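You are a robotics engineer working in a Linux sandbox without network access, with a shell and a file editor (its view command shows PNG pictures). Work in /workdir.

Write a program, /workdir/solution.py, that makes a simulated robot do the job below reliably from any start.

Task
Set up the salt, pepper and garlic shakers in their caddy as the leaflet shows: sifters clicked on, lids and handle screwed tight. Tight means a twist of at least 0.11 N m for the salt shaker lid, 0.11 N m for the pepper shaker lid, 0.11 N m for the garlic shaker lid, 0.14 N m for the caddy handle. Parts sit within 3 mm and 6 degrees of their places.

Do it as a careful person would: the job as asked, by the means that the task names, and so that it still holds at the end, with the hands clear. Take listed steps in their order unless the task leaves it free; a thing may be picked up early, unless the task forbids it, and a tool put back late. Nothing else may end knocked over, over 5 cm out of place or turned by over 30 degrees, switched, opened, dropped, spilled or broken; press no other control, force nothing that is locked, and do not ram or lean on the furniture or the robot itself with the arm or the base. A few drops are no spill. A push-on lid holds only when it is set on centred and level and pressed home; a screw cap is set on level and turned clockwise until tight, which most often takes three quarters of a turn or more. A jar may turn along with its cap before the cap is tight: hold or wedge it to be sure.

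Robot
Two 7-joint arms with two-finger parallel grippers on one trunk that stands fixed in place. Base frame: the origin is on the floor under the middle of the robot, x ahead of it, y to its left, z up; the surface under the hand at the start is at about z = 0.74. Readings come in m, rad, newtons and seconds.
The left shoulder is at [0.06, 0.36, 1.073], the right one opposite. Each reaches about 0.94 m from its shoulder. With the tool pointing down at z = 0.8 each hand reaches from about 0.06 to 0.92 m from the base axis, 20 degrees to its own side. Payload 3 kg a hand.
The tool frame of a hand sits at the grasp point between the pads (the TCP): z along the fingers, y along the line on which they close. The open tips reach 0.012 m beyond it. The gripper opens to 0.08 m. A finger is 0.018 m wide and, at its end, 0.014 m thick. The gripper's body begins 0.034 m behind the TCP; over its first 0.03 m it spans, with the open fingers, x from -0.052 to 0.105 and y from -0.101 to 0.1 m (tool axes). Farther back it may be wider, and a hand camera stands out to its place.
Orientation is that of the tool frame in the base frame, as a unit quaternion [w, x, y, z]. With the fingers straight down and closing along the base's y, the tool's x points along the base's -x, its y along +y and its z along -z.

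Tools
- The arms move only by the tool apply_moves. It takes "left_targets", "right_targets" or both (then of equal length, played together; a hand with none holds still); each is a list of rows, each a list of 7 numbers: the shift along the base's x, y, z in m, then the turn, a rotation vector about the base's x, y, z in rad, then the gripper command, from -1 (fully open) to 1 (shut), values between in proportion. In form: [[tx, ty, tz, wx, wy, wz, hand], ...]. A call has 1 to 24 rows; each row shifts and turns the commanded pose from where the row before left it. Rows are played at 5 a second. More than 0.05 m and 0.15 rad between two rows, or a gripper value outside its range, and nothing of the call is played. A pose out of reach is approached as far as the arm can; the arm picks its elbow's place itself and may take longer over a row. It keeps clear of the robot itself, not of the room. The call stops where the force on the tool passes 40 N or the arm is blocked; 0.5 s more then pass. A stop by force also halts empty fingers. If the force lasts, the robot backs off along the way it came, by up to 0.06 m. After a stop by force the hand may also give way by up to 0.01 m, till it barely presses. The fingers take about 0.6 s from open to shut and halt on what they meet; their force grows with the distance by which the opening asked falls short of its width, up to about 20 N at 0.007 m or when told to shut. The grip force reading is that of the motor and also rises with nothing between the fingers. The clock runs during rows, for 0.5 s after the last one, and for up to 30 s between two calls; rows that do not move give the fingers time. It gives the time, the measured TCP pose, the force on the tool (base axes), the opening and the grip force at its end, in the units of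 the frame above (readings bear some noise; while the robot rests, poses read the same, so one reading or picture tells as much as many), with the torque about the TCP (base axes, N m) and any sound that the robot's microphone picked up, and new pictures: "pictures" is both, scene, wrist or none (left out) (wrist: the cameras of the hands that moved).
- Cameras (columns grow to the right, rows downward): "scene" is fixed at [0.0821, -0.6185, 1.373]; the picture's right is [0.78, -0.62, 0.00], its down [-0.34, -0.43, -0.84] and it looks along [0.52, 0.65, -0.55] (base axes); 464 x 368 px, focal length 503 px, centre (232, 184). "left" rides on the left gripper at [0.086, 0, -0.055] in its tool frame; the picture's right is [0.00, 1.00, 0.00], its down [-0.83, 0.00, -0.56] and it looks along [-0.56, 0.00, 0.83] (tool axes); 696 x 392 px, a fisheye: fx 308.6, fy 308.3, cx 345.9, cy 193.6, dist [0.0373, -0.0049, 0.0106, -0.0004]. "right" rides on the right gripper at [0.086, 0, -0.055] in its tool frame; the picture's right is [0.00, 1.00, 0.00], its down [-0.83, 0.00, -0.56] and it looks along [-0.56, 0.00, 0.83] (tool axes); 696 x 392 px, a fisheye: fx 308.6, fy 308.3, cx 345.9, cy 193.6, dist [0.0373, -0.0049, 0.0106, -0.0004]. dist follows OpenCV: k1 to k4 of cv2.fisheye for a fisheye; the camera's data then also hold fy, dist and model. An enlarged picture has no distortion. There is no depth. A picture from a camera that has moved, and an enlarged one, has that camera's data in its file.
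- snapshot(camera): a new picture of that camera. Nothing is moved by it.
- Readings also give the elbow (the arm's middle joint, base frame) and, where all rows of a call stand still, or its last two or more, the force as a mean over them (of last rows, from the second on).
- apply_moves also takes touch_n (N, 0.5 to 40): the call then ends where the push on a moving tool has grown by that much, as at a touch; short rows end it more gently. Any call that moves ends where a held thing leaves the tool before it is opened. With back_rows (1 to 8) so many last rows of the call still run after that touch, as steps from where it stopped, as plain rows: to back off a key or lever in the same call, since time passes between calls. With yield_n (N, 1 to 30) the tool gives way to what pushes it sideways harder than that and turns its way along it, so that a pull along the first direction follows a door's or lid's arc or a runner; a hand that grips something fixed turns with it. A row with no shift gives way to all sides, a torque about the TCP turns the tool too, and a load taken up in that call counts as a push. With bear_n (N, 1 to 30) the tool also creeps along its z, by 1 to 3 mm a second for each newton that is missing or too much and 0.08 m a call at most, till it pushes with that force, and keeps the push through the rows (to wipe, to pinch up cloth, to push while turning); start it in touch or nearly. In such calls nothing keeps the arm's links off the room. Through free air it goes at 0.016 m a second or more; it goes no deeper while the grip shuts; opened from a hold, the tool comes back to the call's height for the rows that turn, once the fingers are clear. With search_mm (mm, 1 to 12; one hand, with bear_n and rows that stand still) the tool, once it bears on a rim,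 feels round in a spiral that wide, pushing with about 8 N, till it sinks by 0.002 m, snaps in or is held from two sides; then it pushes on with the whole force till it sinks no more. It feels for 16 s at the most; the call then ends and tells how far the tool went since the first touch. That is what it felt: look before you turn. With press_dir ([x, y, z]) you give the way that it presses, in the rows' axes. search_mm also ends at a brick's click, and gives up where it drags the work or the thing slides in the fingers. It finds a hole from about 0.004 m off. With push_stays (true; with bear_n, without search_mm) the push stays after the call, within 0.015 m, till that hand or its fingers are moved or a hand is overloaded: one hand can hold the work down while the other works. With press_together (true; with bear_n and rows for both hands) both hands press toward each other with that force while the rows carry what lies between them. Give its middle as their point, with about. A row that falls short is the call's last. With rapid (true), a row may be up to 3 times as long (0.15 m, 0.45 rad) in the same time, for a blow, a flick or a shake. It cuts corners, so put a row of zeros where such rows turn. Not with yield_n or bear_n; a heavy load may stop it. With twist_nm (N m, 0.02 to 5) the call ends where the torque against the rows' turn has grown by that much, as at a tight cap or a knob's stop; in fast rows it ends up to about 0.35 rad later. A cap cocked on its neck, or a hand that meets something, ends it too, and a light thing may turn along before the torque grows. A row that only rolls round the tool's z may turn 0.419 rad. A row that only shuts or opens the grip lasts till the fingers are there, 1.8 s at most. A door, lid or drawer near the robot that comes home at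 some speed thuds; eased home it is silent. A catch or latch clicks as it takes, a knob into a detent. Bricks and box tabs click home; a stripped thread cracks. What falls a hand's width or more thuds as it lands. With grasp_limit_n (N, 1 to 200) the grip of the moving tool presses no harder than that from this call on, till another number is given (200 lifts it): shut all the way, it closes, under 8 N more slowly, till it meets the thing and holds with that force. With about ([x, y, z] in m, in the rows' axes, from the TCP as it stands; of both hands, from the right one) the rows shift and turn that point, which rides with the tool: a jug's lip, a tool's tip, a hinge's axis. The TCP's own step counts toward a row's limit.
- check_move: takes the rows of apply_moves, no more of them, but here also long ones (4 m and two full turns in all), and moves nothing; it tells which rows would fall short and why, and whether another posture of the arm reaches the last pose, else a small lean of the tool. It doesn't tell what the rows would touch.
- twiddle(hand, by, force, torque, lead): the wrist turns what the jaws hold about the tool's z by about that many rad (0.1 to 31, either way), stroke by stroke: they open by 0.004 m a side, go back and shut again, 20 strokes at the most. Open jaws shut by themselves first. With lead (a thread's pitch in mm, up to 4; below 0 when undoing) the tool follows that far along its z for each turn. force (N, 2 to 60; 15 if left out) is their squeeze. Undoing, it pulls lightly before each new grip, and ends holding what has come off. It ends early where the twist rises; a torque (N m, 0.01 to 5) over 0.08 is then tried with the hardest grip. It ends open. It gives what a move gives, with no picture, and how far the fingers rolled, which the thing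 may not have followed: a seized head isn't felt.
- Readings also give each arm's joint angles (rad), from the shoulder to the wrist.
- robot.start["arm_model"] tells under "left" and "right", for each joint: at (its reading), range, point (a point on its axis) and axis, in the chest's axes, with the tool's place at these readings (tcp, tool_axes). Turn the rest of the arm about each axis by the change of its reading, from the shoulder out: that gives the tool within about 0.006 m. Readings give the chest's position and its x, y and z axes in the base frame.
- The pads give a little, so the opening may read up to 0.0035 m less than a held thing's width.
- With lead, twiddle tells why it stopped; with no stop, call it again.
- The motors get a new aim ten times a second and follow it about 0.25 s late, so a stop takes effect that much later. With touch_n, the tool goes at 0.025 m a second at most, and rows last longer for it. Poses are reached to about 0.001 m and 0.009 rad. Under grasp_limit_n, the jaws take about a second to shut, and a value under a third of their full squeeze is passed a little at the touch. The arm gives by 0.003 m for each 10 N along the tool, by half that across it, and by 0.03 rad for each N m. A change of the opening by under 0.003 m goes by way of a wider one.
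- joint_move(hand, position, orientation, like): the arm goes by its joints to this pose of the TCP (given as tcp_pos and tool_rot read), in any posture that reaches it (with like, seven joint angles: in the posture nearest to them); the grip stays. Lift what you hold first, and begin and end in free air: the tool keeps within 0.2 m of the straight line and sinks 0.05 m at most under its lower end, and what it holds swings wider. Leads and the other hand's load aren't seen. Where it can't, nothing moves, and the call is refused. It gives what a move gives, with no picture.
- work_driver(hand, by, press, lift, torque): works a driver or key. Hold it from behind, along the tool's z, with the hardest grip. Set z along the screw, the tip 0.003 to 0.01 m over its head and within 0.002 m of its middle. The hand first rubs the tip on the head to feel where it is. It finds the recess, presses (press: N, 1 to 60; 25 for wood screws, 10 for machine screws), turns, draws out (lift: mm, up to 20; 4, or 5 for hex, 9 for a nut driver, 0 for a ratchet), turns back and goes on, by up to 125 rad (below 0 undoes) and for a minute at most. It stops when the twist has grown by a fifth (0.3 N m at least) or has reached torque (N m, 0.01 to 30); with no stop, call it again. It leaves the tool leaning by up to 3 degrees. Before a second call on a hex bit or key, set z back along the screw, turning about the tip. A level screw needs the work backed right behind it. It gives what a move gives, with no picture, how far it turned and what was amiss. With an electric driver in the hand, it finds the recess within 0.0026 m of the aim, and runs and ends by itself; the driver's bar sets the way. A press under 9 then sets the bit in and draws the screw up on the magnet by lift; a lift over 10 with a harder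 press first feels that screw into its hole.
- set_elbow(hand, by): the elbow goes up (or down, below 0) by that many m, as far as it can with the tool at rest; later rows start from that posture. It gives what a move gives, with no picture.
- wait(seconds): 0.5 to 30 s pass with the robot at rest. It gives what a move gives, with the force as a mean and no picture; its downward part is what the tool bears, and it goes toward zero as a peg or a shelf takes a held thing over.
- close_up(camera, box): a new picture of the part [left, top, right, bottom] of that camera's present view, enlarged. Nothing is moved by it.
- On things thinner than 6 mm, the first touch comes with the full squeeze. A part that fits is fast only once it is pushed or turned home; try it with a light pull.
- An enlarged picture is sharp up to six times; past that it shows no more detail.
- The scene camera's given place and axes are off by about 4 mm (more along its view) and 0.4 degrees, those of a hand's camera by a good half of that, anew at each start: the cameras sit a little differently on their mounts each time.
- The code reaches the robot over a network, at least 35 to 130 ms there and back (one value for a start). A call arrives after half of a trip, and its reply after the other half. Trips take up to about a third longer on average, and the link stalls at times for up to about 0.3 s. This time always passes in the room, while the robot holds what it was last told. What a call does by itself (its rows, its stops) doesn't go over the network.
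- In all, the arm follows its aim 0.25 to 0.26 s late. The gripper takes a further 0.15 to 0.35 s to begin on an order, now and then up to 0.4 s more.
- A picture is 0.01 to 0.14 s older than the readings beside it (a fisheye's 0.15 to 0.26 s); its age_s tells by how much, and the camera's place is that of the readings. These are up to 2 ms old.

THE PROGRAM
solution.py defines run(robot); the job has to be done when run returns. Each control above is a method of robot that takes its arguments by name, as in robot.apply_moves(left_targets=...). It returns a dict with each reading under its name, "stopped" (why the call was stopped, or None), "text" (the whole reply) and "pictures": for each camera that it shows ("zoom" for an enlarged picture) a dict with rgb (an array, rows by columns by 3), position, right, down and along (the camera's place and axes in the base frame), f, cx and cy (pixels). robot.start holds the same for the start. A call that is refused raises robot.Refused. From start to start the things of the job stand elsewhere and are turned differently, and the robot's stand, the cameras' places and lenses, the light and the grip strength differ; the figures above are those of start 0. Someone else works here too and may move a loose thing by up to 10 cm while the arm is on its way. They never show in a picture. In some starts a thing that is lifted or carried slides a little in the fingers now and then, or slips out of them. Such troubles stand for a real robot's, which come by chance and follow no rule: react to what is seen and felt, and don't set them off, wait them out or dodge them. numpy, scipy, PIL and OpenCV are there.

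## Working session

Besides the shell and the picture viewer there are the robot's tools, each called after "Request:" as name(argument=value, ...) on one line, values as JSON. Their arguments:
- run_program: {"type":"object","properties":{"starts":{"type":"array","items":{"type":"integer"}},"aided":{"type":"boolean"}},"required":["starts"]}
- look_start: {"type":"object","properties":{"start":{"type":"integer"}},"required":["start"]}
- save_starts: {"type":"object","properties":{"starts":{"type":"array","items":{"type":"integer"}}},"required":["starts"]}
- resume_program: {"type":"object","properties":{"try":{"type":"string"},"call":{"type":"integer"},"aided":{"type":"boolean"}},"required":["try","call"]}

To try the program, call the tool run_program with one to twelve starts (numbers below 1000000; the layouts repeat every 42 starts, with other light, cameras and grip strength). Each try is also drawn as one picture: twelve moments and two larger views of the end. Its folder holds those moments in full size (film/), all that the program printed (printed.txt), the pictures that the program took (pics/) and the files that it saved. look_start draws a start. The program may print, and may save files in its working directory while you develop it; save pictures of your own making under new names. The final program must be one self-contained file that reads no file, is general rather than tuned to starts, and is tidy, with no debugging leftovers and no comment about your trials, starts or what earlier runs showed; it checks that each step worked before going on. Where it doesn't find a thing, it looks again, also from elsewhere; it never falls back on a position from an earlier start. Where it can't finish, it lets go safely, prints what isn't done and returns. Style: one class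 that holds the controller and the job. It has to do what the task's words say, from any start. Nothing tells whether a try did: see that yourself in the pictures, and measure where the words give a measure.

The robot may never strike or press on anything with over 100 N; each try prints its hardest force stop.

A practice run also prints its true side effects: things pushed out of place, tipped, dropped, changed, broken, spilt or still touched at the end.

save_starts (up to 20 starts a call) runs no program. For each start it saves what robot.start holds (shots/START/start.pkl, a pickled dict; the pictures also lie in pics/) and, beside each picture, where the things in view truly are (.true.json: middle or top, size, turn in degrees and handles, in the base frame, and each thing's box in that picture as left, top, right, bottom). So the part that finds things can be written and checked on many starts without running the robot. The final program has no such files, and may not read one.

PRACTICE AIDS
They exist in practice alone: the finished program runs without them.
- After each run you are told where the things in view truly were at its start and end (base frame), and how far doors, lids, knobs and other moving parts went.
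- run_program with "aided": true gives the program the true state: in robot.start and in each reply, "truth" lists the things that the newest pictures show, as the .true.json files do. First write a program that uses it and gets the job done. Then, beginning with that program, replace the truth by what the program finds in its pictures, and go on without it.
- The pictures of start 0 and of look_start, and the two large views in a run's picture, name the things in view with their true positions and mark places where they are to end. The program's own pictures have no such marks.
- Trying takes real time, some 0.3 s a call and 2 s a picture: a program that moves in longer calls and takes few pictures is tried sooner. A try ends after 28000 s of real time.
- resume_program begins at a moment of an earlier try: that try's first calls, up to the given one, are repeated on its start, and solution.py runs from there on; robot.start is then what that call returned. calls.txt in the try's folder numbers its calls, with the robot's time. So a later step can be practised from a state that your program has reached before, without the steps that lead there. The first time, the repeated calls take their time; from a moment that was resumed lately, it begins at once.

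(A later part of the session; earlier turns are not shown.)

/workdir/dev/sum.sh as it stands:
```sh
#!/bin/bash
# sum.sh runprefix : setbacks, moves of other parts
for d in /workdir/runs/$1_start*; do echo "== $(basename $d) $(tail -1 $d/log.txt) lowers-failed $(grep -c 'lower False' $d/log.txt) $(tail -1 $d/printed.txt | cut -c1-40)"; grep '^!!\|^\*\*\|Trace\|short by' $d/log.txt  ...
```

Request:
run_program(starts=[191,192,193,194,195,196,197,198,199,200,201,202], aided=false)

```text
start 191: the program ran to its end; ended at 734 s after 265 calls; force stops 0; side effects: none; picture: runs/035_start191/film.png
truly, at the start (base frame, m): iron caddy middle [0.669, 0.131, 0.762], turned 90.0 degrees; salt shaker middle [0.702, 0.439, 0.79], turned 23.0 degrees; pepper shaker middle [0.798, 0.116, 0.786], turned 68.0 degrees; garlic shaker middle [0.482, 0.202, 0.786], turned 8.0 degrees; salt sifter middle [0.778, -0.143, 0.754], turned 96.0 degrees; salt shaker lid middle [0.5, 0.048, 0.753], turned 164.0 degrees; pepper sifter middle [0.745, -0.033, 0.754], turned 49.0 degrees; pepper shaker lid middle [0.69, -0.142, 0.762], turned 28.0 degrees; garlic sifter middle [0.517, 0.126, 0.745], turned 10.0 degrees; garlic shaker lid middle [0.611, -0.101, 0.762], turned -155.0 degrees; caddy handle middle [0.507, -0.067, 0.801], turned -145.0 degrees; shaker lid board middle [0.681, -0.103, 0.759], turned -87.0 degrees; shaker jar board middle [0.682, 0.343, 0.759], turned -101.0 degrees; orange t-shirt middle [0.776, -0.333, 0.772], its own corners (two of the hem, then the upper outer ends) [[0.769, -0.254, 0.741], [0.778, -0.326, 0.741], [0.676, -0.381, 0.741], [0.851, -0.278, 0.741]], the middle of its top edge [0.752, -0.417, 0.745], 20% lying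 open; teal towel middle [0.734, 0.553, 0.765], its own corners [[0.858, 0.528, 0.744], [0.761, 0.562, 0.741], [0.608, 0.602, 0.741], [0.757, 0.628, 0.741]], 19% lying open
truly, at the end (base frame, m): iron caddy middle [0.669, 0.131, 0.762], turned 90.0 degrees; salt shaker middle [0.678, 0.058, 0.797], turned -91.0 degrees; pepper shaker middle [0.677, 0.13, 0.797], turned 0.0 degrees; garlic shaker middle [0.678, 0.202, 0.797], turned 0.0 degrees; salt shaker lid middle [0.678, 0.058, 0.836], turned -14.0 degrees; pepper shaker lid middle [0.677, 0.13, 0.836], turned -82.0 degrees; garlic shaker lid middle [0.678, 0.202, 0.836], turned 9.0 degrees; caddy handle middle [0.618, 0.131, 0.832], turned -141.0 degrees
The shakers are in the caddy, the sifters are on, and the lids and the handle are tight.

start 192: the program ran to its end; ended at 684 s after 254 calls; force stops 0; side effects: none; picture: runs/035_start192/film.png
truly, at the start (base frame, m): iron caddy middle [0.63, 0.025, 0.762], turned -90.0 degrees; salt shaker middle [0.473, 0.08, 0.786], turned 48.0 degrees; pepper shaker middle [0.774, 0.097, 0.786], turned -156.0 degrees; garlic shaker middle [0.725, 0.337, 0.786], turned -59.0 degrees; salt sifter middle [0.505, -0.04, 0.745], turned 101.0 degrees; salt shaker lid middle [0.623, -0.282, 0.762], turned 1.0 degrees; pepper sifter middle [0.739, -0.008, 0.745], turned -99.0 degrees; pepper shaker lid middle [0.758, -0.094, 0.759], turned 134.0 degrees; garlic sifter middle [0.567, -0.127, 0.754], turned 8.0 degrees; garlic shaker lid middle [0.556, -0.275, 0.762], turned -15.0 degrees; caddy handle middle [0.759, -0.223, 0.81], turned 25.0 degrees; shaker lid board middle [0.672, -0.205, 0.759], turned -92.0 degrees; shaker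 jar board middle [0.67, 0.24, 0.759], turned -90.0 degrees; orange t-shirt middle [0.776, -0.433, 0.772], its own corners (two of the hem, then the upper outer ends) [[0.769, -0.354, 0.741], [0.778, -0.426, 0.741], [0.676, -0.481, 0.741], [0.851, -0.378, 0.741]], the middle of its top edge [0.752, -0.517, 0.745], 20% lying open; teal towel middle [0.734, 0.453, 0.765], its own corners [[0.858, 0.428, 0.744], [0.761, 0.462, 0.741], [0.608, 0.502, 0.741], [0.758, 0.528, 0.741]], 19% lying open
truly, at the end (base frame, m): iron caddy middle [0.63, 0.025, 0.762], turned -90.0 degrees; salt shaker middle [0.62, 0.096, 0.797], turned 90.0 degrees; pepper shaker middle [0.622, 0.025, 0.797], turned 91.0 degrees; garlic shaker middle [0.621, -0.047, 0.797], turned -90.0 degrees; salt sifter middle [0.62, 0.096, 0.84], turned 20.0 degrees; salt shaker lid middle [0.62, 0.096, 0.836], turned -65.0 degrees; pepper sifter middle [0.622, 0.025, 0.84], turned 3.0 degrees; pepper shaker lid middle [0.622, 0.025, 0.836], turned -93.0 degrees; garlic sifter middle [0.621, -0.047, 0.84], turned 16.0 degrees; garlic shaker lid middle [0.621, -0.047, 0.836], turned -80.0 degrees; caddy handle middle [0.681, 0.025, 0.832], turned 31.0 degrees
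The shakers are in the caddy, the sifters are on, and the lids and the handle are tight.

start 193: the program ran to its end; ended at 817 s after 294 calls; force stops 0; side effects: none; picture: runs/035_start193/film.png
truly, at the start (base frame, m): iron caddy middle [0.63, 0.025, 0.762], turned -90.0 degrees; salt shaker middle [0.661, 0.288, 0.795], turned 10.0 degrees; pepper shaker middle [0.488, 0.09, 0.786], turned 2.0 degrees; garlic shaker middle [0.575, 0.187, 0.795], turned 160.0 degrees; salt sifter middle [0.834, -0.231, 0.745], turned -109.0 degrees; salt shaker lid middle [0.601, -0.314, 0.758], turned 165.0 degrees; pepper sifter middle [0.508, -0.111, 0.745], turned -164.0 degrees; pepper shaker lid middle [0.795, 0.017, 0.753], turned -67.0 degrees; garlic sifter middle [0.711, -0.192, 0.754], turned -49.0 degrees; garlic shaker lid middle [0.596, -0.209, 0.762], turned 150.0 degrees; caddy handle middle [0.456, -0.19, 0.754], turned -95.0 degrees; shaker jar board middle [0.651, 0.24, 0.759], turned -95.0 degrees; teal towel middle [0.734, 0.453, 0.765], its own corners [[0.858, 0.428, 0.744], [0.761, 0.462, 0.741], [0.608, 0.502, 0.741], [0.758, 0.528, 0.741]], 19% lying open; shaker lid board middle [0.67, -0.197, 0.759], turned -90.0 degrees; orange t-shirt middle [0.776, -0.433, 0.772], its own corners (two of the hem, then the upper outer ends) [[0.769, -0.354, 0.741], [0.778, -0.426, 0.741], [0.676, -0.481, 0.741], [0.851, -0.378, 0.741]], the middle of its top edge [0.752, -0.517, 0.745], 20% lying open; seasoning leaflet middle [0.941, 0.033, 0.873], turned -90.0 degrees
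truly, at the end (base frame, m): iron caddy middle [0.63, 0.025, 0.762], turned -90.0 degrees; salt shaker middle [0.621, 0.096, 0.797], turned -90.0 degrees; pepper shaker middle [0.622, 0.025, 0.797], turned -89.0 degrees; garlic shaker middle [0.621, -0.046, 0.797], turned -179.0 degrees; salt sifter middle [0.621, 0.096, 0.84], turned 145.0 degrees; salt shaker lid middle [0.621, 0.096, 0.836], turned -15.0 degrees; pepper sifter middle [0.622, 0.025, 0.84], turned 104.0 degrees; pepper shaker lid middle [0.622, 0.025, 0.836], turned 174.0 degrees; garlic sifter middle [0.621, -0.046, 0.84], turned -60.0 degrees; garlic shaker lid middle [0.621, -0.046, 0.836], turned 21.0 degrees; caddy handle middle [0.681, 0.025, 0.832], turned 157.0 degrees
The shakers are in the caddy, the sifters are on, and the lids and the handle are tight.

start 194: the program ran to its end; ended at 744 s after 248 calls; force stops 0; side effects: none; picture: runs/035_start194/film.png
truly, at the start (base frame, m): iron caddy middle [0.641, -0.058, 0.762], turned -97.0 degrees; salt shaker middle [0.568, 0.141, 0.795], turned 165.0 degrees; pepper shaker middle [0.739, 0.222, 0.792], turned 138.0 degrees; garlic shaker middle [0.5, -0.065, 0.786], turned 83.0 degrees; salt sifter middle [0.802, -0.154, 0.745], turned 151.0 degrees; salt shaker lid middle [0.54, -0.315, 0.762], turned -152.0 degrees; pepper sifter middle [0.809, -0.061, 0.745], turned -170.0 degrees; pepper shaker lid middle [0.718, -0.321, 0.762], turned -112.0 degrees; garlic sifter middle [0.613, -0.32, 0.754], turned -157.0 degrees; garlic shaker lid middle [0.788, 0.007, 0.753], turned 46.0 degrees; caddy handle middle [0.639, -0.388, 0.81], turned 44.0 degrees; shaker lid board middle [0.673, -0.306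, 0.759], turned -93.0 degrees; orange t-shirt middle [0.776, -0.533, 0.772], its own corners (two of the hem, then the upper outer ends) [[0.769, -0.454, 0.741], [0.779, -0.526, 0.741], [0.676, -0.581, 0.741], [0.851, -0.478, 0.741]], the middle of its top edge [0.752, -0.617, 0.745], 20% lying open; shaker jar board middle [0.669, 0.143, 0.759], turned -91.0 degrees
truly, at the end (base frame, m): iron caddy middle [0.641, -0.059, 0.762], turned -97.0 degrees; salt shaker middle [0.641, 0.014, 0.797], turned 173.0 degrees; pepper shaker middle [0.632, -0.056, 0.797], turned 83.0 degrees; garlic shaker middle [0.623, -0.129, 0.797], turned -9.0 degrees; salt sifter middle [0.641, 0.014, 0.84], turned -129.0 degrees; salt shaker lid middle [0.641, 0.014, 0.836], turned 33.0 degrees; pepper sifter middle [0.632, -0.056, 0.84], turned -90.0 degrees; pepper shaker lid middle [0.632, -0.056, 0.836], turned 130.0 degrees; garlic shaker lid middle [0.623, -0.129, 0.836], turned -118.0 degrees; caddy handle middle [0.691, -0.065, 0.832], turned 49.0 degrees
The shakers are in the caddy, the sifters are on, and the lids and the handle are tight.

start 195: the program ran to its end; ended at 697 s after 253 calls; force stops 0; side effects: none; picture: runs/035_start195/film.png
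truly, at the start (base frame, m): iron caddy middle [0.632, 0.077, 0.762], turned 2.0 degrees; salt shaker middle [0.789, 0.126, 0.786], turned -76.0 degrees; pepper shaker middle [0.469, 0.195, 0.786], turned 138.0 degrees; garlic shaker middle [0.813, 0.042, 0.786], turned -89.0 degrees; salt sifter middle [0.743, -0.254, 0.752], turned -15.0 degrees; salt shaker lid middle [0.589, -0.236, 0.76], turned 37.0 degrees; pepper sifter middle [0.645, -0.164, 0.754], turned -85.0 degrees; pepper shaker lid middle [0.73, -0.19, 0.762], turned -169.0 degrees; garlic sifter middle [0.592, -0.116, 0.754], turned 77.0 degrees; garlic shaker lid middle [0.722, -0.058, 0.762], turned -38.0 degrees; caddy handle middle [0.661, -0.082, 0.81], turned -17.0 degrees; shaker jar board middle [0.724, 0.282, 0.759], turned -92.0 degrees; orange t-shirt middle [0.826, -0.383, 0.772], its own corners (two of the hem, then the upper outer ends) [[0.819, -0.304, 0.741], [0.828, -0.376, 0.741], [0.726, -0.431, 0.741], [0.901, -0.328, 0.741]], the middle of its top edge [0.802, -0.467, 0.745], 20% lying open; shaker lid board middle [0.72, -0.147, 0.759], turned -90.0 degrees; teal towel middle [0.784, 0.503, 0.765], its own corners [[0.908, 0.478, 0.744], [0.811, 0.512, 0.741], [0.658, 0.552, 0.741], [0.808, 0.578, 0.741]], 19% lying open
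truly, at the end (base frame, m): iron caddy middle [0.632, 0.077, 0.762], turned 2.0 degrees; salt shaker middle [0.56, 0.065, 0.797], turned 92.0 degrees; pepper shaker middle [0.632, 0.068, 0.797], turned -177.0 degrees; garlic shaker middle [0.704, 0.071, 0.797], turned -87.0 degrees; salt sifter middle [0.56, 0.065, 0.84], turned 93.0 degrees; salt shaker lid middle [0.56, 0.065, 0.836], turned -156.0 degrees; pepper sifter middle [0.632, 0.068, 0.84], turned -133.0 degrees; pepper shaker lid middle [0.632, 0.068, 0.836], turned 19.0 degrees; garlic sifter middle [0.704, 0.071, 0.84], turned 71.0 degrees; garlic shaker lid middle [0.704, 0.071, 0.836], turned -129.0 degrees; caddy handle middle [0.629, 0.128, 0.832], turned -14.0 degrees
The shakers are in the caddy, the sifters are on, and the lids and the handle are tight.

start 196: the program ran to its end; ended at 861 s after 313 calls; force stops 0; side effects: none; picture: runs/035_start196/film.png
truly, at the start (base frame, m): iron caddy middle [0.682, 0.019, 0.762], turned -3.0 degrees; salt shaker middle [0.553, 0.194, 0.763], turned 96.0 degrees; pepper shaker middle [0.736, 0.275, 0.795], turned 82.0 degrees; garlic shaker middle [0.846, 0.325, 0.792], turned 49.0 degrees; salt sifter middle [0.876, -0.185, 0.754], turned 90.0 degrees; salt shaker lid middle [0.887, 0.06, 0.753], turned 46.0 degrees; pepper sifter middle [0.605, 0.139, 0.745], turned -163.0 degrees; pepper shaker lid middle [0.606, -0.138, 0.753], turned -41.0 degrees; garlic sifter middle [0.671, -0.131, 0.754], turned -172.0 degrees; garlic shaker lid middle [0.851, -0.276, 0.762], turned 48.0 degrees; caddy handle middle [0.532, -0.232, 0.801], turned 146.0 degrees; shaker lid board middle [0.773, -0.22, 0.759], turned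 -89.0 degrees; shaker jar board middle [0.77, 0.24, 0.759], turned -90.0 degrees; orange t-shirt middle [0.876, -0.433, 0.772], its own corners (two of the hem, then the upper outer ends) [[0.869, -0.354, 0.741], [0.878, -0.426, 0.741], [0.776, -0.481, 0.741], [0.951, -0.378, 0.741]], the middle of its top edge [0.852, -0.517, 0.745], 20% lying open
truly, at the end (base frame, m): iron caddy middle [0.682, 0.019, 0.762], turned -3.0 degrees; salt shaker middle [0.61, 0.014, 0.797], turned -92.0 degrees; pepper shaker middle [0.682, 0.01, 0.797], turned 178.0 degrees; garlic shaker middle [0.754, 0.007, 0.797], turned -2.0 degrees; salt shaker lid middle [0.61, 0.014, 0.836], turned -149.0 degrees; pepper sifter middle [0.682, 0.01, 0.84], turned -140.0 degrees; pepper shaker lid middle [0.682, 0.01, 0.836], turned 143.0 degrees; garlic sifter middle [0.754, 0.007, 0.84], turned -53.0 degrees; garlic shaker lid middle [0.754, 0.007, 0.836], turned -120.0 degrees; caddy handle middle [0.685, 0.07, 0.832], turned 145.0 degrees
The shakers are in the caddy, the sifters are on, and the lids and the handle are tight.

start 197: the program ran to its end; ended at 647 s after 245 calls; force stops 0; side effects: none; picture: runs/035_start197/film.png
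truly, at the start (base frame, m): iron caddy middle [0.63, -0.025, 0.762], turned -90.0 degrees; salt shaker middle [0.681, 0.135, 0.795], turned -116.0 degrees; pepper shaker middle [0.764, 0.056, 0.786], turned 91.0 degrees; garlic shaker middle [0.689, 0.287, 0.791], turned 47.0 degrees; salt sifter middle [0.507, -0.124, 0.745], turned -93.0 degrees; salt shaker lid middle [0.467, -0.299, 0.753], turned 102.0 degrees; pepper sifter middle [0.698, -0.343, 0.754], turned 33.0 degrees; pepper shaker lid middle [0.595, -0.346, 0.762], turned 173.0 degrees; garlic sifter middle [0.758, -0.039, 0.745], turned 173.0 degrees; garlic shaker lid middle [0.645, -0.251, 0.762], turned 125.0 degrees; caddy handle middle [0.711, -0.268, 0.81], turned -114.0 degrees; orange t-shirt middle [0.776, -0.483, 0.772], its own corners (two of the hem, then the upper outer ends) [[0.769, -0.404, 0.741], [0.778, -0.476, 0.741], [0.676, -0.531, 0.741], [0.851, -0.428, 0.741]], the middle of its top edge [0.752, -0.567, 0.745], 20% lying open; shaker lid board middle [0.67, -0.247, 0.759], turned -90.0 degrees; shaker jar board middle [0.653, 0.194, 0.759], turned -88.0 degrees; teal towel middle [0.734, 0.403, 0.765], its own corners [[0.858, 0.378, 0.744], [0.761, 0.412, 0.741], [0.608, 0.452, 0.741], [0.758, 0.478, 0.741]], 19% lying open
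truly, at the end (base frame, m): iron caddy middle [0.63, -0.025, 0.762], turned -90.0 degrees; salt shaker middle [0.621, 0.047, 0.797], turned -90.0 degrees; pepper shaker middle [0.621, -0.024, 0.797], turned 0.0 degrees; garlic shaker middle [0.621, -0.097, 0.797], turned 91.0 degrees; salt sifter middle [0.621, 0.047, 0.84], turned 165.0 degrees; salt shaker lid middle [0.621, 0.047, 0.836], turned -81.0 degrees; pepper sifter middle [0.621, -0.024, 0.84], turned -164.0 degrees; pepper shaker lid middle [0.621, -0.024, 0.836], turned 97.0 degrees; garlic sifter middle [0.621, -0.097, 0.84], turned -48.0 degrees; garlic shaker lid middle [0.621, -0.097, 0.836], turned 30.0 degrees; caddy handle middle [0.681, -0.025, 0.832], turned -114.0 degrees
The shakers are in the caddy, the sifters are on, and the lids and the handle are tight.

start 198: the program ran to its end; ended at 743 s after 280 calls; force stops 0; side effects: none; picture: runs/035_start198/film.png
truly, at the start (base frame, m): iron caddy middle [0.63, 0.125, 0.762], turned -90.0 degrees; salt shaker middle [0.584, 0.251, 0.79], turned -84.0 degrees; pepper shaker middle [0.633, 0.472, 0.763], turned 176.0 degrees; garlic shaker middle [0.443, 0.327, 0.786], turned -52.0 degrees; salt sifter middle [0.65, -0.195, 0.754], turned -162.0 degrees; salt shaker lid middle [0.72, -0.042, 0.762], turned 91.0 degrees; pepper sifter middle [0.776, 0.148, 0.745], turned -34.0 degrees; pepper shaker lid middle [0.558, -0.052, 0.762], turned -4.0 degrees; garlic sifter middle [0.632, -0.11, 0.754], turned 129.0 degrees; garlic shaker lid middle [0.759, 0.062, 0.753], turned -86.0 degrees; caddy handle middle [0.486, -0.105, 0.801], turned -166.0 degrees; shaker jar board middle [0.67, 0.34, 0.759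], turned -90.0 degrees; shaker lid board middle [0.67, -0.097, 0.759], turned -90.0 degrees; teal towel middle [0.734, 0.553, 0.765], its own corners [[0.858, 0.528, 0.744], [0.761, 0.562, 0.741], [0.608, 0.602, 0.741], [0.757, 0.628, 0.741]], 19% lying open; orange t-shirt middle [0.776, -0.333, 0.772], its own corners (two of the hem, then the upper outer ends) [[0.769, -0.254, 0.741], [0.778, -0.326, 0.741], [0.676, -0.381, 0.741], [0.851, -0.278, 0.741]], the middle of its top edge [0.752, -0.417, 0.745], 20% lying open
truly, at the end (base frame, m): iron caddy middle [0.63, 0.125, 0.762], turned -90.0 degrees; salt shaker middle [0.621, 0.197, 0.797], turned -91.0 degrees; pepper shaker middle [0.621, 0.125, 0.797], turned 0.0 degrees; garlic shaker middle [0.622, 0.053, 0.797], turned -90.0 degrees; salt shaker lid middle [0.621, 0.197, 0.836], turned -90.0 degrees; pepper shaker lid middle [0.621, 0.125, 0.836], turned -98.0 degrees; garlic shaker lid middle [0.622, 0.053, 0.836], turned 70.0 degrees; caddy handle middle [0.681, 0.125, 0.832], turned -166.0 degrees; shaker jar board middle [0.67, 0.34, 0.759], turned -90.0 degrees
The shakers are in the caddy, the sifters are on, and the lids and the handle are tight.

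start 199: the program ran to its end; ended at 703 s after 260 calls; force stops 0; side effects: none; picture: runs/035_start199/film.png
truly, at the start (base frame, m): iron caddy middle [0.553, 0.078, 0.762], turned 178.0 degrees; salt shaker middle [0.567, 0.285, 0.795], turned -140.0 degrees; pepper shaker middle [0.775, 0.031, 0.786], turned 30.0 degrees; garlic shaker middle [0.751, 0.156, 0.792], turned -133.0 degrees; salt sifter middle [0.626, -0.276, 0.754], turned 149.0 degrees; salt shaker lid middle [0.515, -0.14, 0.758], turned -113.0 degrees; pepper sifter middle [0.836, -0.258, 0.745], turned -129.0 degrees; pepper shaker lid middle [0.758, -0.048, 0.753], turned -18.0 degrees; garlic sifter middle [0.725, -0.222, 0.754], turned 44.0 degrees; garlic shaker lid middle [0.67, -0.063, 0.753], turned -20.0 degrees; caddy handle middle [0.472, -0.3, 0.801], turned 162.0 degrees; shaker jar board middle [0.67, 0.24, 0.759], turned -90.0 degrees; orange t-shirt middle [0.776, -0.433, 0.772], its own corners (two of the hem, then the upper outer ends) [[0.769, -0.354, 0.741], [0.778, -0.426, 0.741], [0.676, -0.481, 0.741], [0.851, -0.378, 0.741]], the middle of its top edge [0.752, -0.517, 0.745], 20% lying open; shaker lid board middle [0.67, -0.197, 0.759], turned -90.0 degrees; teal towel middle [0.734, 0.453, 0.765], its own corners [[0.858, 0.428, 0.744], [0.761, 0.462, 0.741], [0.608, 0.502, 0.741], [0.758, 0.528, 0.741]], 19% lying open; seasoning leaflet middle [0.934, 0.031, 0.873], turned -91.0 degrees
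truly, at the end (base frame, m): iron caddy middle [0.553, 0.078, 0.762], turned 178.0 degrees; salt shaker middle [0.625, 0.086, 0.797], turned 178.0 degrees; pepper shaker middle [0.553, 0.087, 0.797], turned 89.0 degrees; garlic shaker middle [0.482, 0.089, 0.797], turned -2.0 degrees; salt sifter middle [0.625, 0.086, 0.84], turned 144.0 degrees; salt shaker lid middle [0.625, 0.086, 0.836], turned 75.0 degrees; pepper shaker lid middle [0.553, 0.087, 0.836], turned 162.0 degrees; garlic sifter middle [0.482, 0.089, 0.84], turned 108.0 degrees; garlic shaker lid middle [0.482, 0.089, 0.836], turned -103.0 degrees; caddy handle middle [0.552, 0.027, 0.832], turned 164.0 degrees
The shakers are in the caddy, the sifters are on, and the lids and the handle are tight.

start 200: the program ran to its end; ended at 816 s after 295 calls; force stops 0; side effects: none; picture: runs/035_start200/film.png
truly, at the start (base frame, m): iron caddy middle [0.673, 0.109, 0.762], turned -176.0 degrees; salt shaker middle [0.665, 0.365, 0.795], turned -103.0 degrees; pepper shaker middle [0.795, 0.344, 0.795], turned -77.0 degrees; garlic shaker middle [0.593, 0.363, 0.795], turned -59.0 degrees; salt sifter middle [0.812, -0.128, 0.754], turned -137.0 degrees; salt shaker lid middle [0.616, -0.107, 0.762], turned -116.0 degrees; pepper sifter middle [0.83, 0.096, 0.745], turned 112.0 degrees; pepper shaker lid middle [0.588, -0.02, 0.753], turned 165.0 degrees; garlic sifter middle [0.826, -0.195, 0.754], turned 104.0 degrees; garlic shaker lid middle [0.583, -0.237, 0.759], turned 11.0 degrees; caddy handle middle [0.695, -0.184, 0.81], turned 0.0 degrees; shaker jar board middle [0.714, 0.295, 0.759], turned -97.0 degrees; shaker lid board middle [0.72, -0.147,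 0.759], turned -90.0 degrees; orange t-shirt middle [0.826, -0.383, 0.772], its own corners (two of the hem, then the upper outer ends) [[0.819, -0.304, 0.741], [0.828, -0.376, 0.741], [0.726, -0.431, 0.741], [0.901, -0.328, 0.741]], the middle of its top edge [0.802, -0.467, 0.745], 20% lying open; teal towel middle [0.784, 0.503, 0.765], its own corners [[0.908, 0.478, 0.744], [0.811, 0.512, 0.741], [0.658, 0.552, 0.741], [0.808, 0.578, 0.741]], 19% lying open; seasoning leaflet middle [0.985, 0.079, 0.873], turned -92.0 degrees
truly, at the end (base frame, m): iron caddy middle [0.673, 0.109, 0.762], turned -176.0 degrees; salt shaker middle [0.745, 0.123, 0.797], turned -87.0 degrees; pepper shaker middle [0.673, 0.119, 0.797], turned -85.0 degrees; garlic shaker middle [0.601, 0.113, 0.797], turned -85.0 degrees; salt shaker lid middle [0.745, 0.123, 0.836], turned 54.0 degrees; pepper shaker lid middle [0.673, 0.119, 0.836], turned 30.0 degrees; garlic sifter middle [0.601, 0.113, 0.84], turned 102.0 degrees; garlic shaker lid middle [0.601, 0.113, 0.836], turned 179.0 degrees; caddy handle middle [0.677, 0.058, 0.832], turned 4.0 degrees
The shakers are in the caddy, the sifters are on, and the lids and the handle are tight.

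start 201: the program ran to its end; ended at 768 s after 277 calls; force stops 0; side effects: none; picture: runs/035_start201/film.png
truly, at the start (base frame, m): iron caddy middle [0.73, -0.025, 0.762], turned -90.0 degrees; salt shaker middle [0.785, 0.3, 0.786], turned -48.0 degrees; pepper shaker middle [0.827, 0.126, 0.795], turned 93.0 degrees; garlic shaker middle [0.639, 0.208, 0.795], turned 121.0 degrees; salt sifter middle [0.799, -0.284, 0.754], turned 32.0 degrees; salt shaker lid middle [0.614, -0.193, 0.753], turned 116.0 degrees; pepper sifter middle [0.765, -0.345, 0.754], turned -150.0 degrees; pepper shaker lid middle [0.616, -0.047, 0.753], turned -1.0 degrees; garlic sifter middle [0.674, -0.345, 0.754], turned 147.0 degrees; garlic shaker lid middle [0.884, -0.041, 0.753], turned -150.0 degrees; caddy handle middle [0.693, -0.256, 0.81], turned -131.0 degrees; shaker jar board middle [0.77, 0.19, 0.759], turned -90.0 degrees
truly, at the end (base frame, m): iron caddy middle [0.731, -0.025, 0.762], turned -89.0 degrees; salt shaker middle [0.721, 0.046, 0.797], turned 1.0 degrees; pepper shaker middle [0.722, -0.025, 0.797], turned -179.0 degrees; garlic shaker middle [0.723, -0.097, 0.797], turned -179.0 degrees; salt shaker lid middle [0.721, 0.046, 0.836], turned 21.0 degrees; pepper shaker lid middle [0.722, -0.025, 0.836], turned -84.0 degrees; garlic shaker lid middle [0.723, -0.097, 0.836], turned 26.0 degrees; caddy handle middle [0.782, -0.024, 0.832], turned -129.0 degrees
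The shakers are in the caddy, the sifters are on, and the lids and the handle are tight.

start 202: the program ran to its end; ended at 896 s after 367 calls; force stops 0; side effects: none; picture: runs/035_start202/film.png
truly, at the start (base frame, m): iron caddy middle [0.751, 0.025, 0.762], turned 7.0 degrees; salt shaker middle [0.793, 0.298, 0.795], turned -49.0 degrees; pepper shaker middle [0.641, 0.338, 0.79], turned -19.0 degrees; garlic shaker middle [0.612, 0.106, 0.763], turned -34.0 degrees; salt sifter middle [0.568, -0.01, 0.745], turned -42.0 degrees; salt shaker lid middle [0.543, -0.081, 0.753], turned 70.0 degrees; pepper sifter middle [0.541, 0.086, 0.745], turned 107.0 degrees; pepper shaker lid middle [0.73, -0.296, 0.762], turned -138.0 degrees; garlic sifter middle [0.819, -0.184, 0.754], turned 47.0 degrees; garlic shaker lid middle [0.652, -0.281, 0.762], turned 43.0 degrees; caddy handle middle [0.793, -0.118, 0.81], turned 114.0 degrees; shaker jar board middle [0.722, 0.243, 0.759], turned -88.0 degrees; shaker lid board middle [0.734, -0.198, 0.759], turned -93.0 degrees; teal towel middle [0.785, 0.452, 0.765], its own corners [[0.908, 0.428, 0.744], [0.812, 0.462, 0.741], [0.658, 0.502, 0.741], [0.808, 0.528, 0.741]], 19% lying open; orange t-shirt middle [0.826, -0.433, 0.772], its own corners (two of the hem, then the upper outer ends) [[0.819, -0.354, 0.741], [0.828, -0.426, 0.741], [0.726, -0.482, 0.741], [0.901, -0.378, 0.741]], the middle of its top edge [0.801, -0.517, 0.745], 20% lying open
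truly, at the end (base frame, m): iron caddy middle [0.751, 0.025, 0.762], turned 7.0 degrees; salt shaker middle [0.681, 0.007, 0.797], turned 8.0 degrees; pepper shaker middle [0.752, 0.015, 0.797], turned 7.0 degrees; garlic shaker middle [0.824, 0.025, 0.797], turned 96.0 degrees; salt shaker lid middle [0.681, 0.007, 0.836], turned -122.0 degrees; pepper shaker lid middle [0.752, 0.015, 0.836], turned 42.0 degrees; garlic shaker lid middle [0.824, 0.025, 0.836], turned -95.0 degrees; caddy handle middle [0.745, 0.076, 0.832], turned 112.0 degrees
The shakers are in the caddy, the sifters are on, and the lids and the handle are tight.
```

```bash
cd /workdir && dev/sum.sh 035 200 8 | head -80; ls; wc -l solution.py src/*
```

```text
== 035_start191 end 733.7 cpu 117 wall 1387 elbow 0.41 0.37 lowers-failed 0 The shakers are in the caddy, the sifter
!! #170 [376] inspect: the pepper shaker lid is not where it was best 0.44
== 035_start192 end 684.4 cpu 108 wall 1331 elbow 0.38 0.36 lowers-failed 0 The shakers are in the caddy, the sifter
!! #16 [46] inspect: the salt shaker is not where it was best 0.43
== 035_start193 end 816.6 cpu 181 wall 1475 elbow 0.36 0.38 lowers-failed 0 The shakers are in the caddy, the sifter
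!! #100 [237] grasp: the fingers did not close on the pepper sifter best 0.00
== 035_start194 end 744.4 cpu 184 wall 1396 elbow 0.44 0.41 lowers-failed 0 The shakers are in the caddy, the sifter
== 035_start195 end 697.4 cpu 131 wall 1375 elbow 0.36 0.37 lowers-failed 0 The shakers are in the caddy, the sifter
== 035_start196 end 860.7 cpu 171 wall 1613 elbow 0.38 0.44 lowers-failed 0 The shakers are in the caddy, the sifter
!! #225 [530] inspect: the pepper shaker lid is not where it was best 0.45
== 035_start197 end 647.0 cpu 102 wall 1289 elbow 0.39 0.36 lowers-failed 0 The shakers are in the caddy, the sifter
== 035_start198 end 743.4 cpu 109 wall 1418 elbow 0.40 0.37 lowers-failed 0 The shakers are in the caddy, the sifter
== 035_start199 end 702.6 cpu 108 wall 1372 elbow 0.36 0.36 lowers-failed 0 The shakers are in the caddy, the sifter
!! #82 [159] grasp: the fingers did not close on the salt sifter best 0.00
== 035_start200 end 815.5 cpu 142 wall 1474 elbow 0.36 0.37 lowers-failed 1 The shakers are in the caddy, the sifter
!! #175 [362] grasp: the fingers did not close on the salt shaker lid best 0.00
== 035_start201 end 768.4 cpu 106 wall 1460 elbow 0.38 0.38 lowers-failed 0 The shakers are in the caddy, the sifter
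== 035_start202 end 896.1 cpu 159 wall 1674 elbow 0.37 0.36 lowers-failed 1 The shakers are in the caddy, the sifter
build.sh
dev
pics
runs
shots
solution.py
src
src_old
start0
v
  1866 solution.py
   178 src/p1_geometry.py
   297 src/p2_vision.py
   294 src/p3_survey.py
   130 src/p4_arm.py
   876 src/p5_job.py
  3641 total
```

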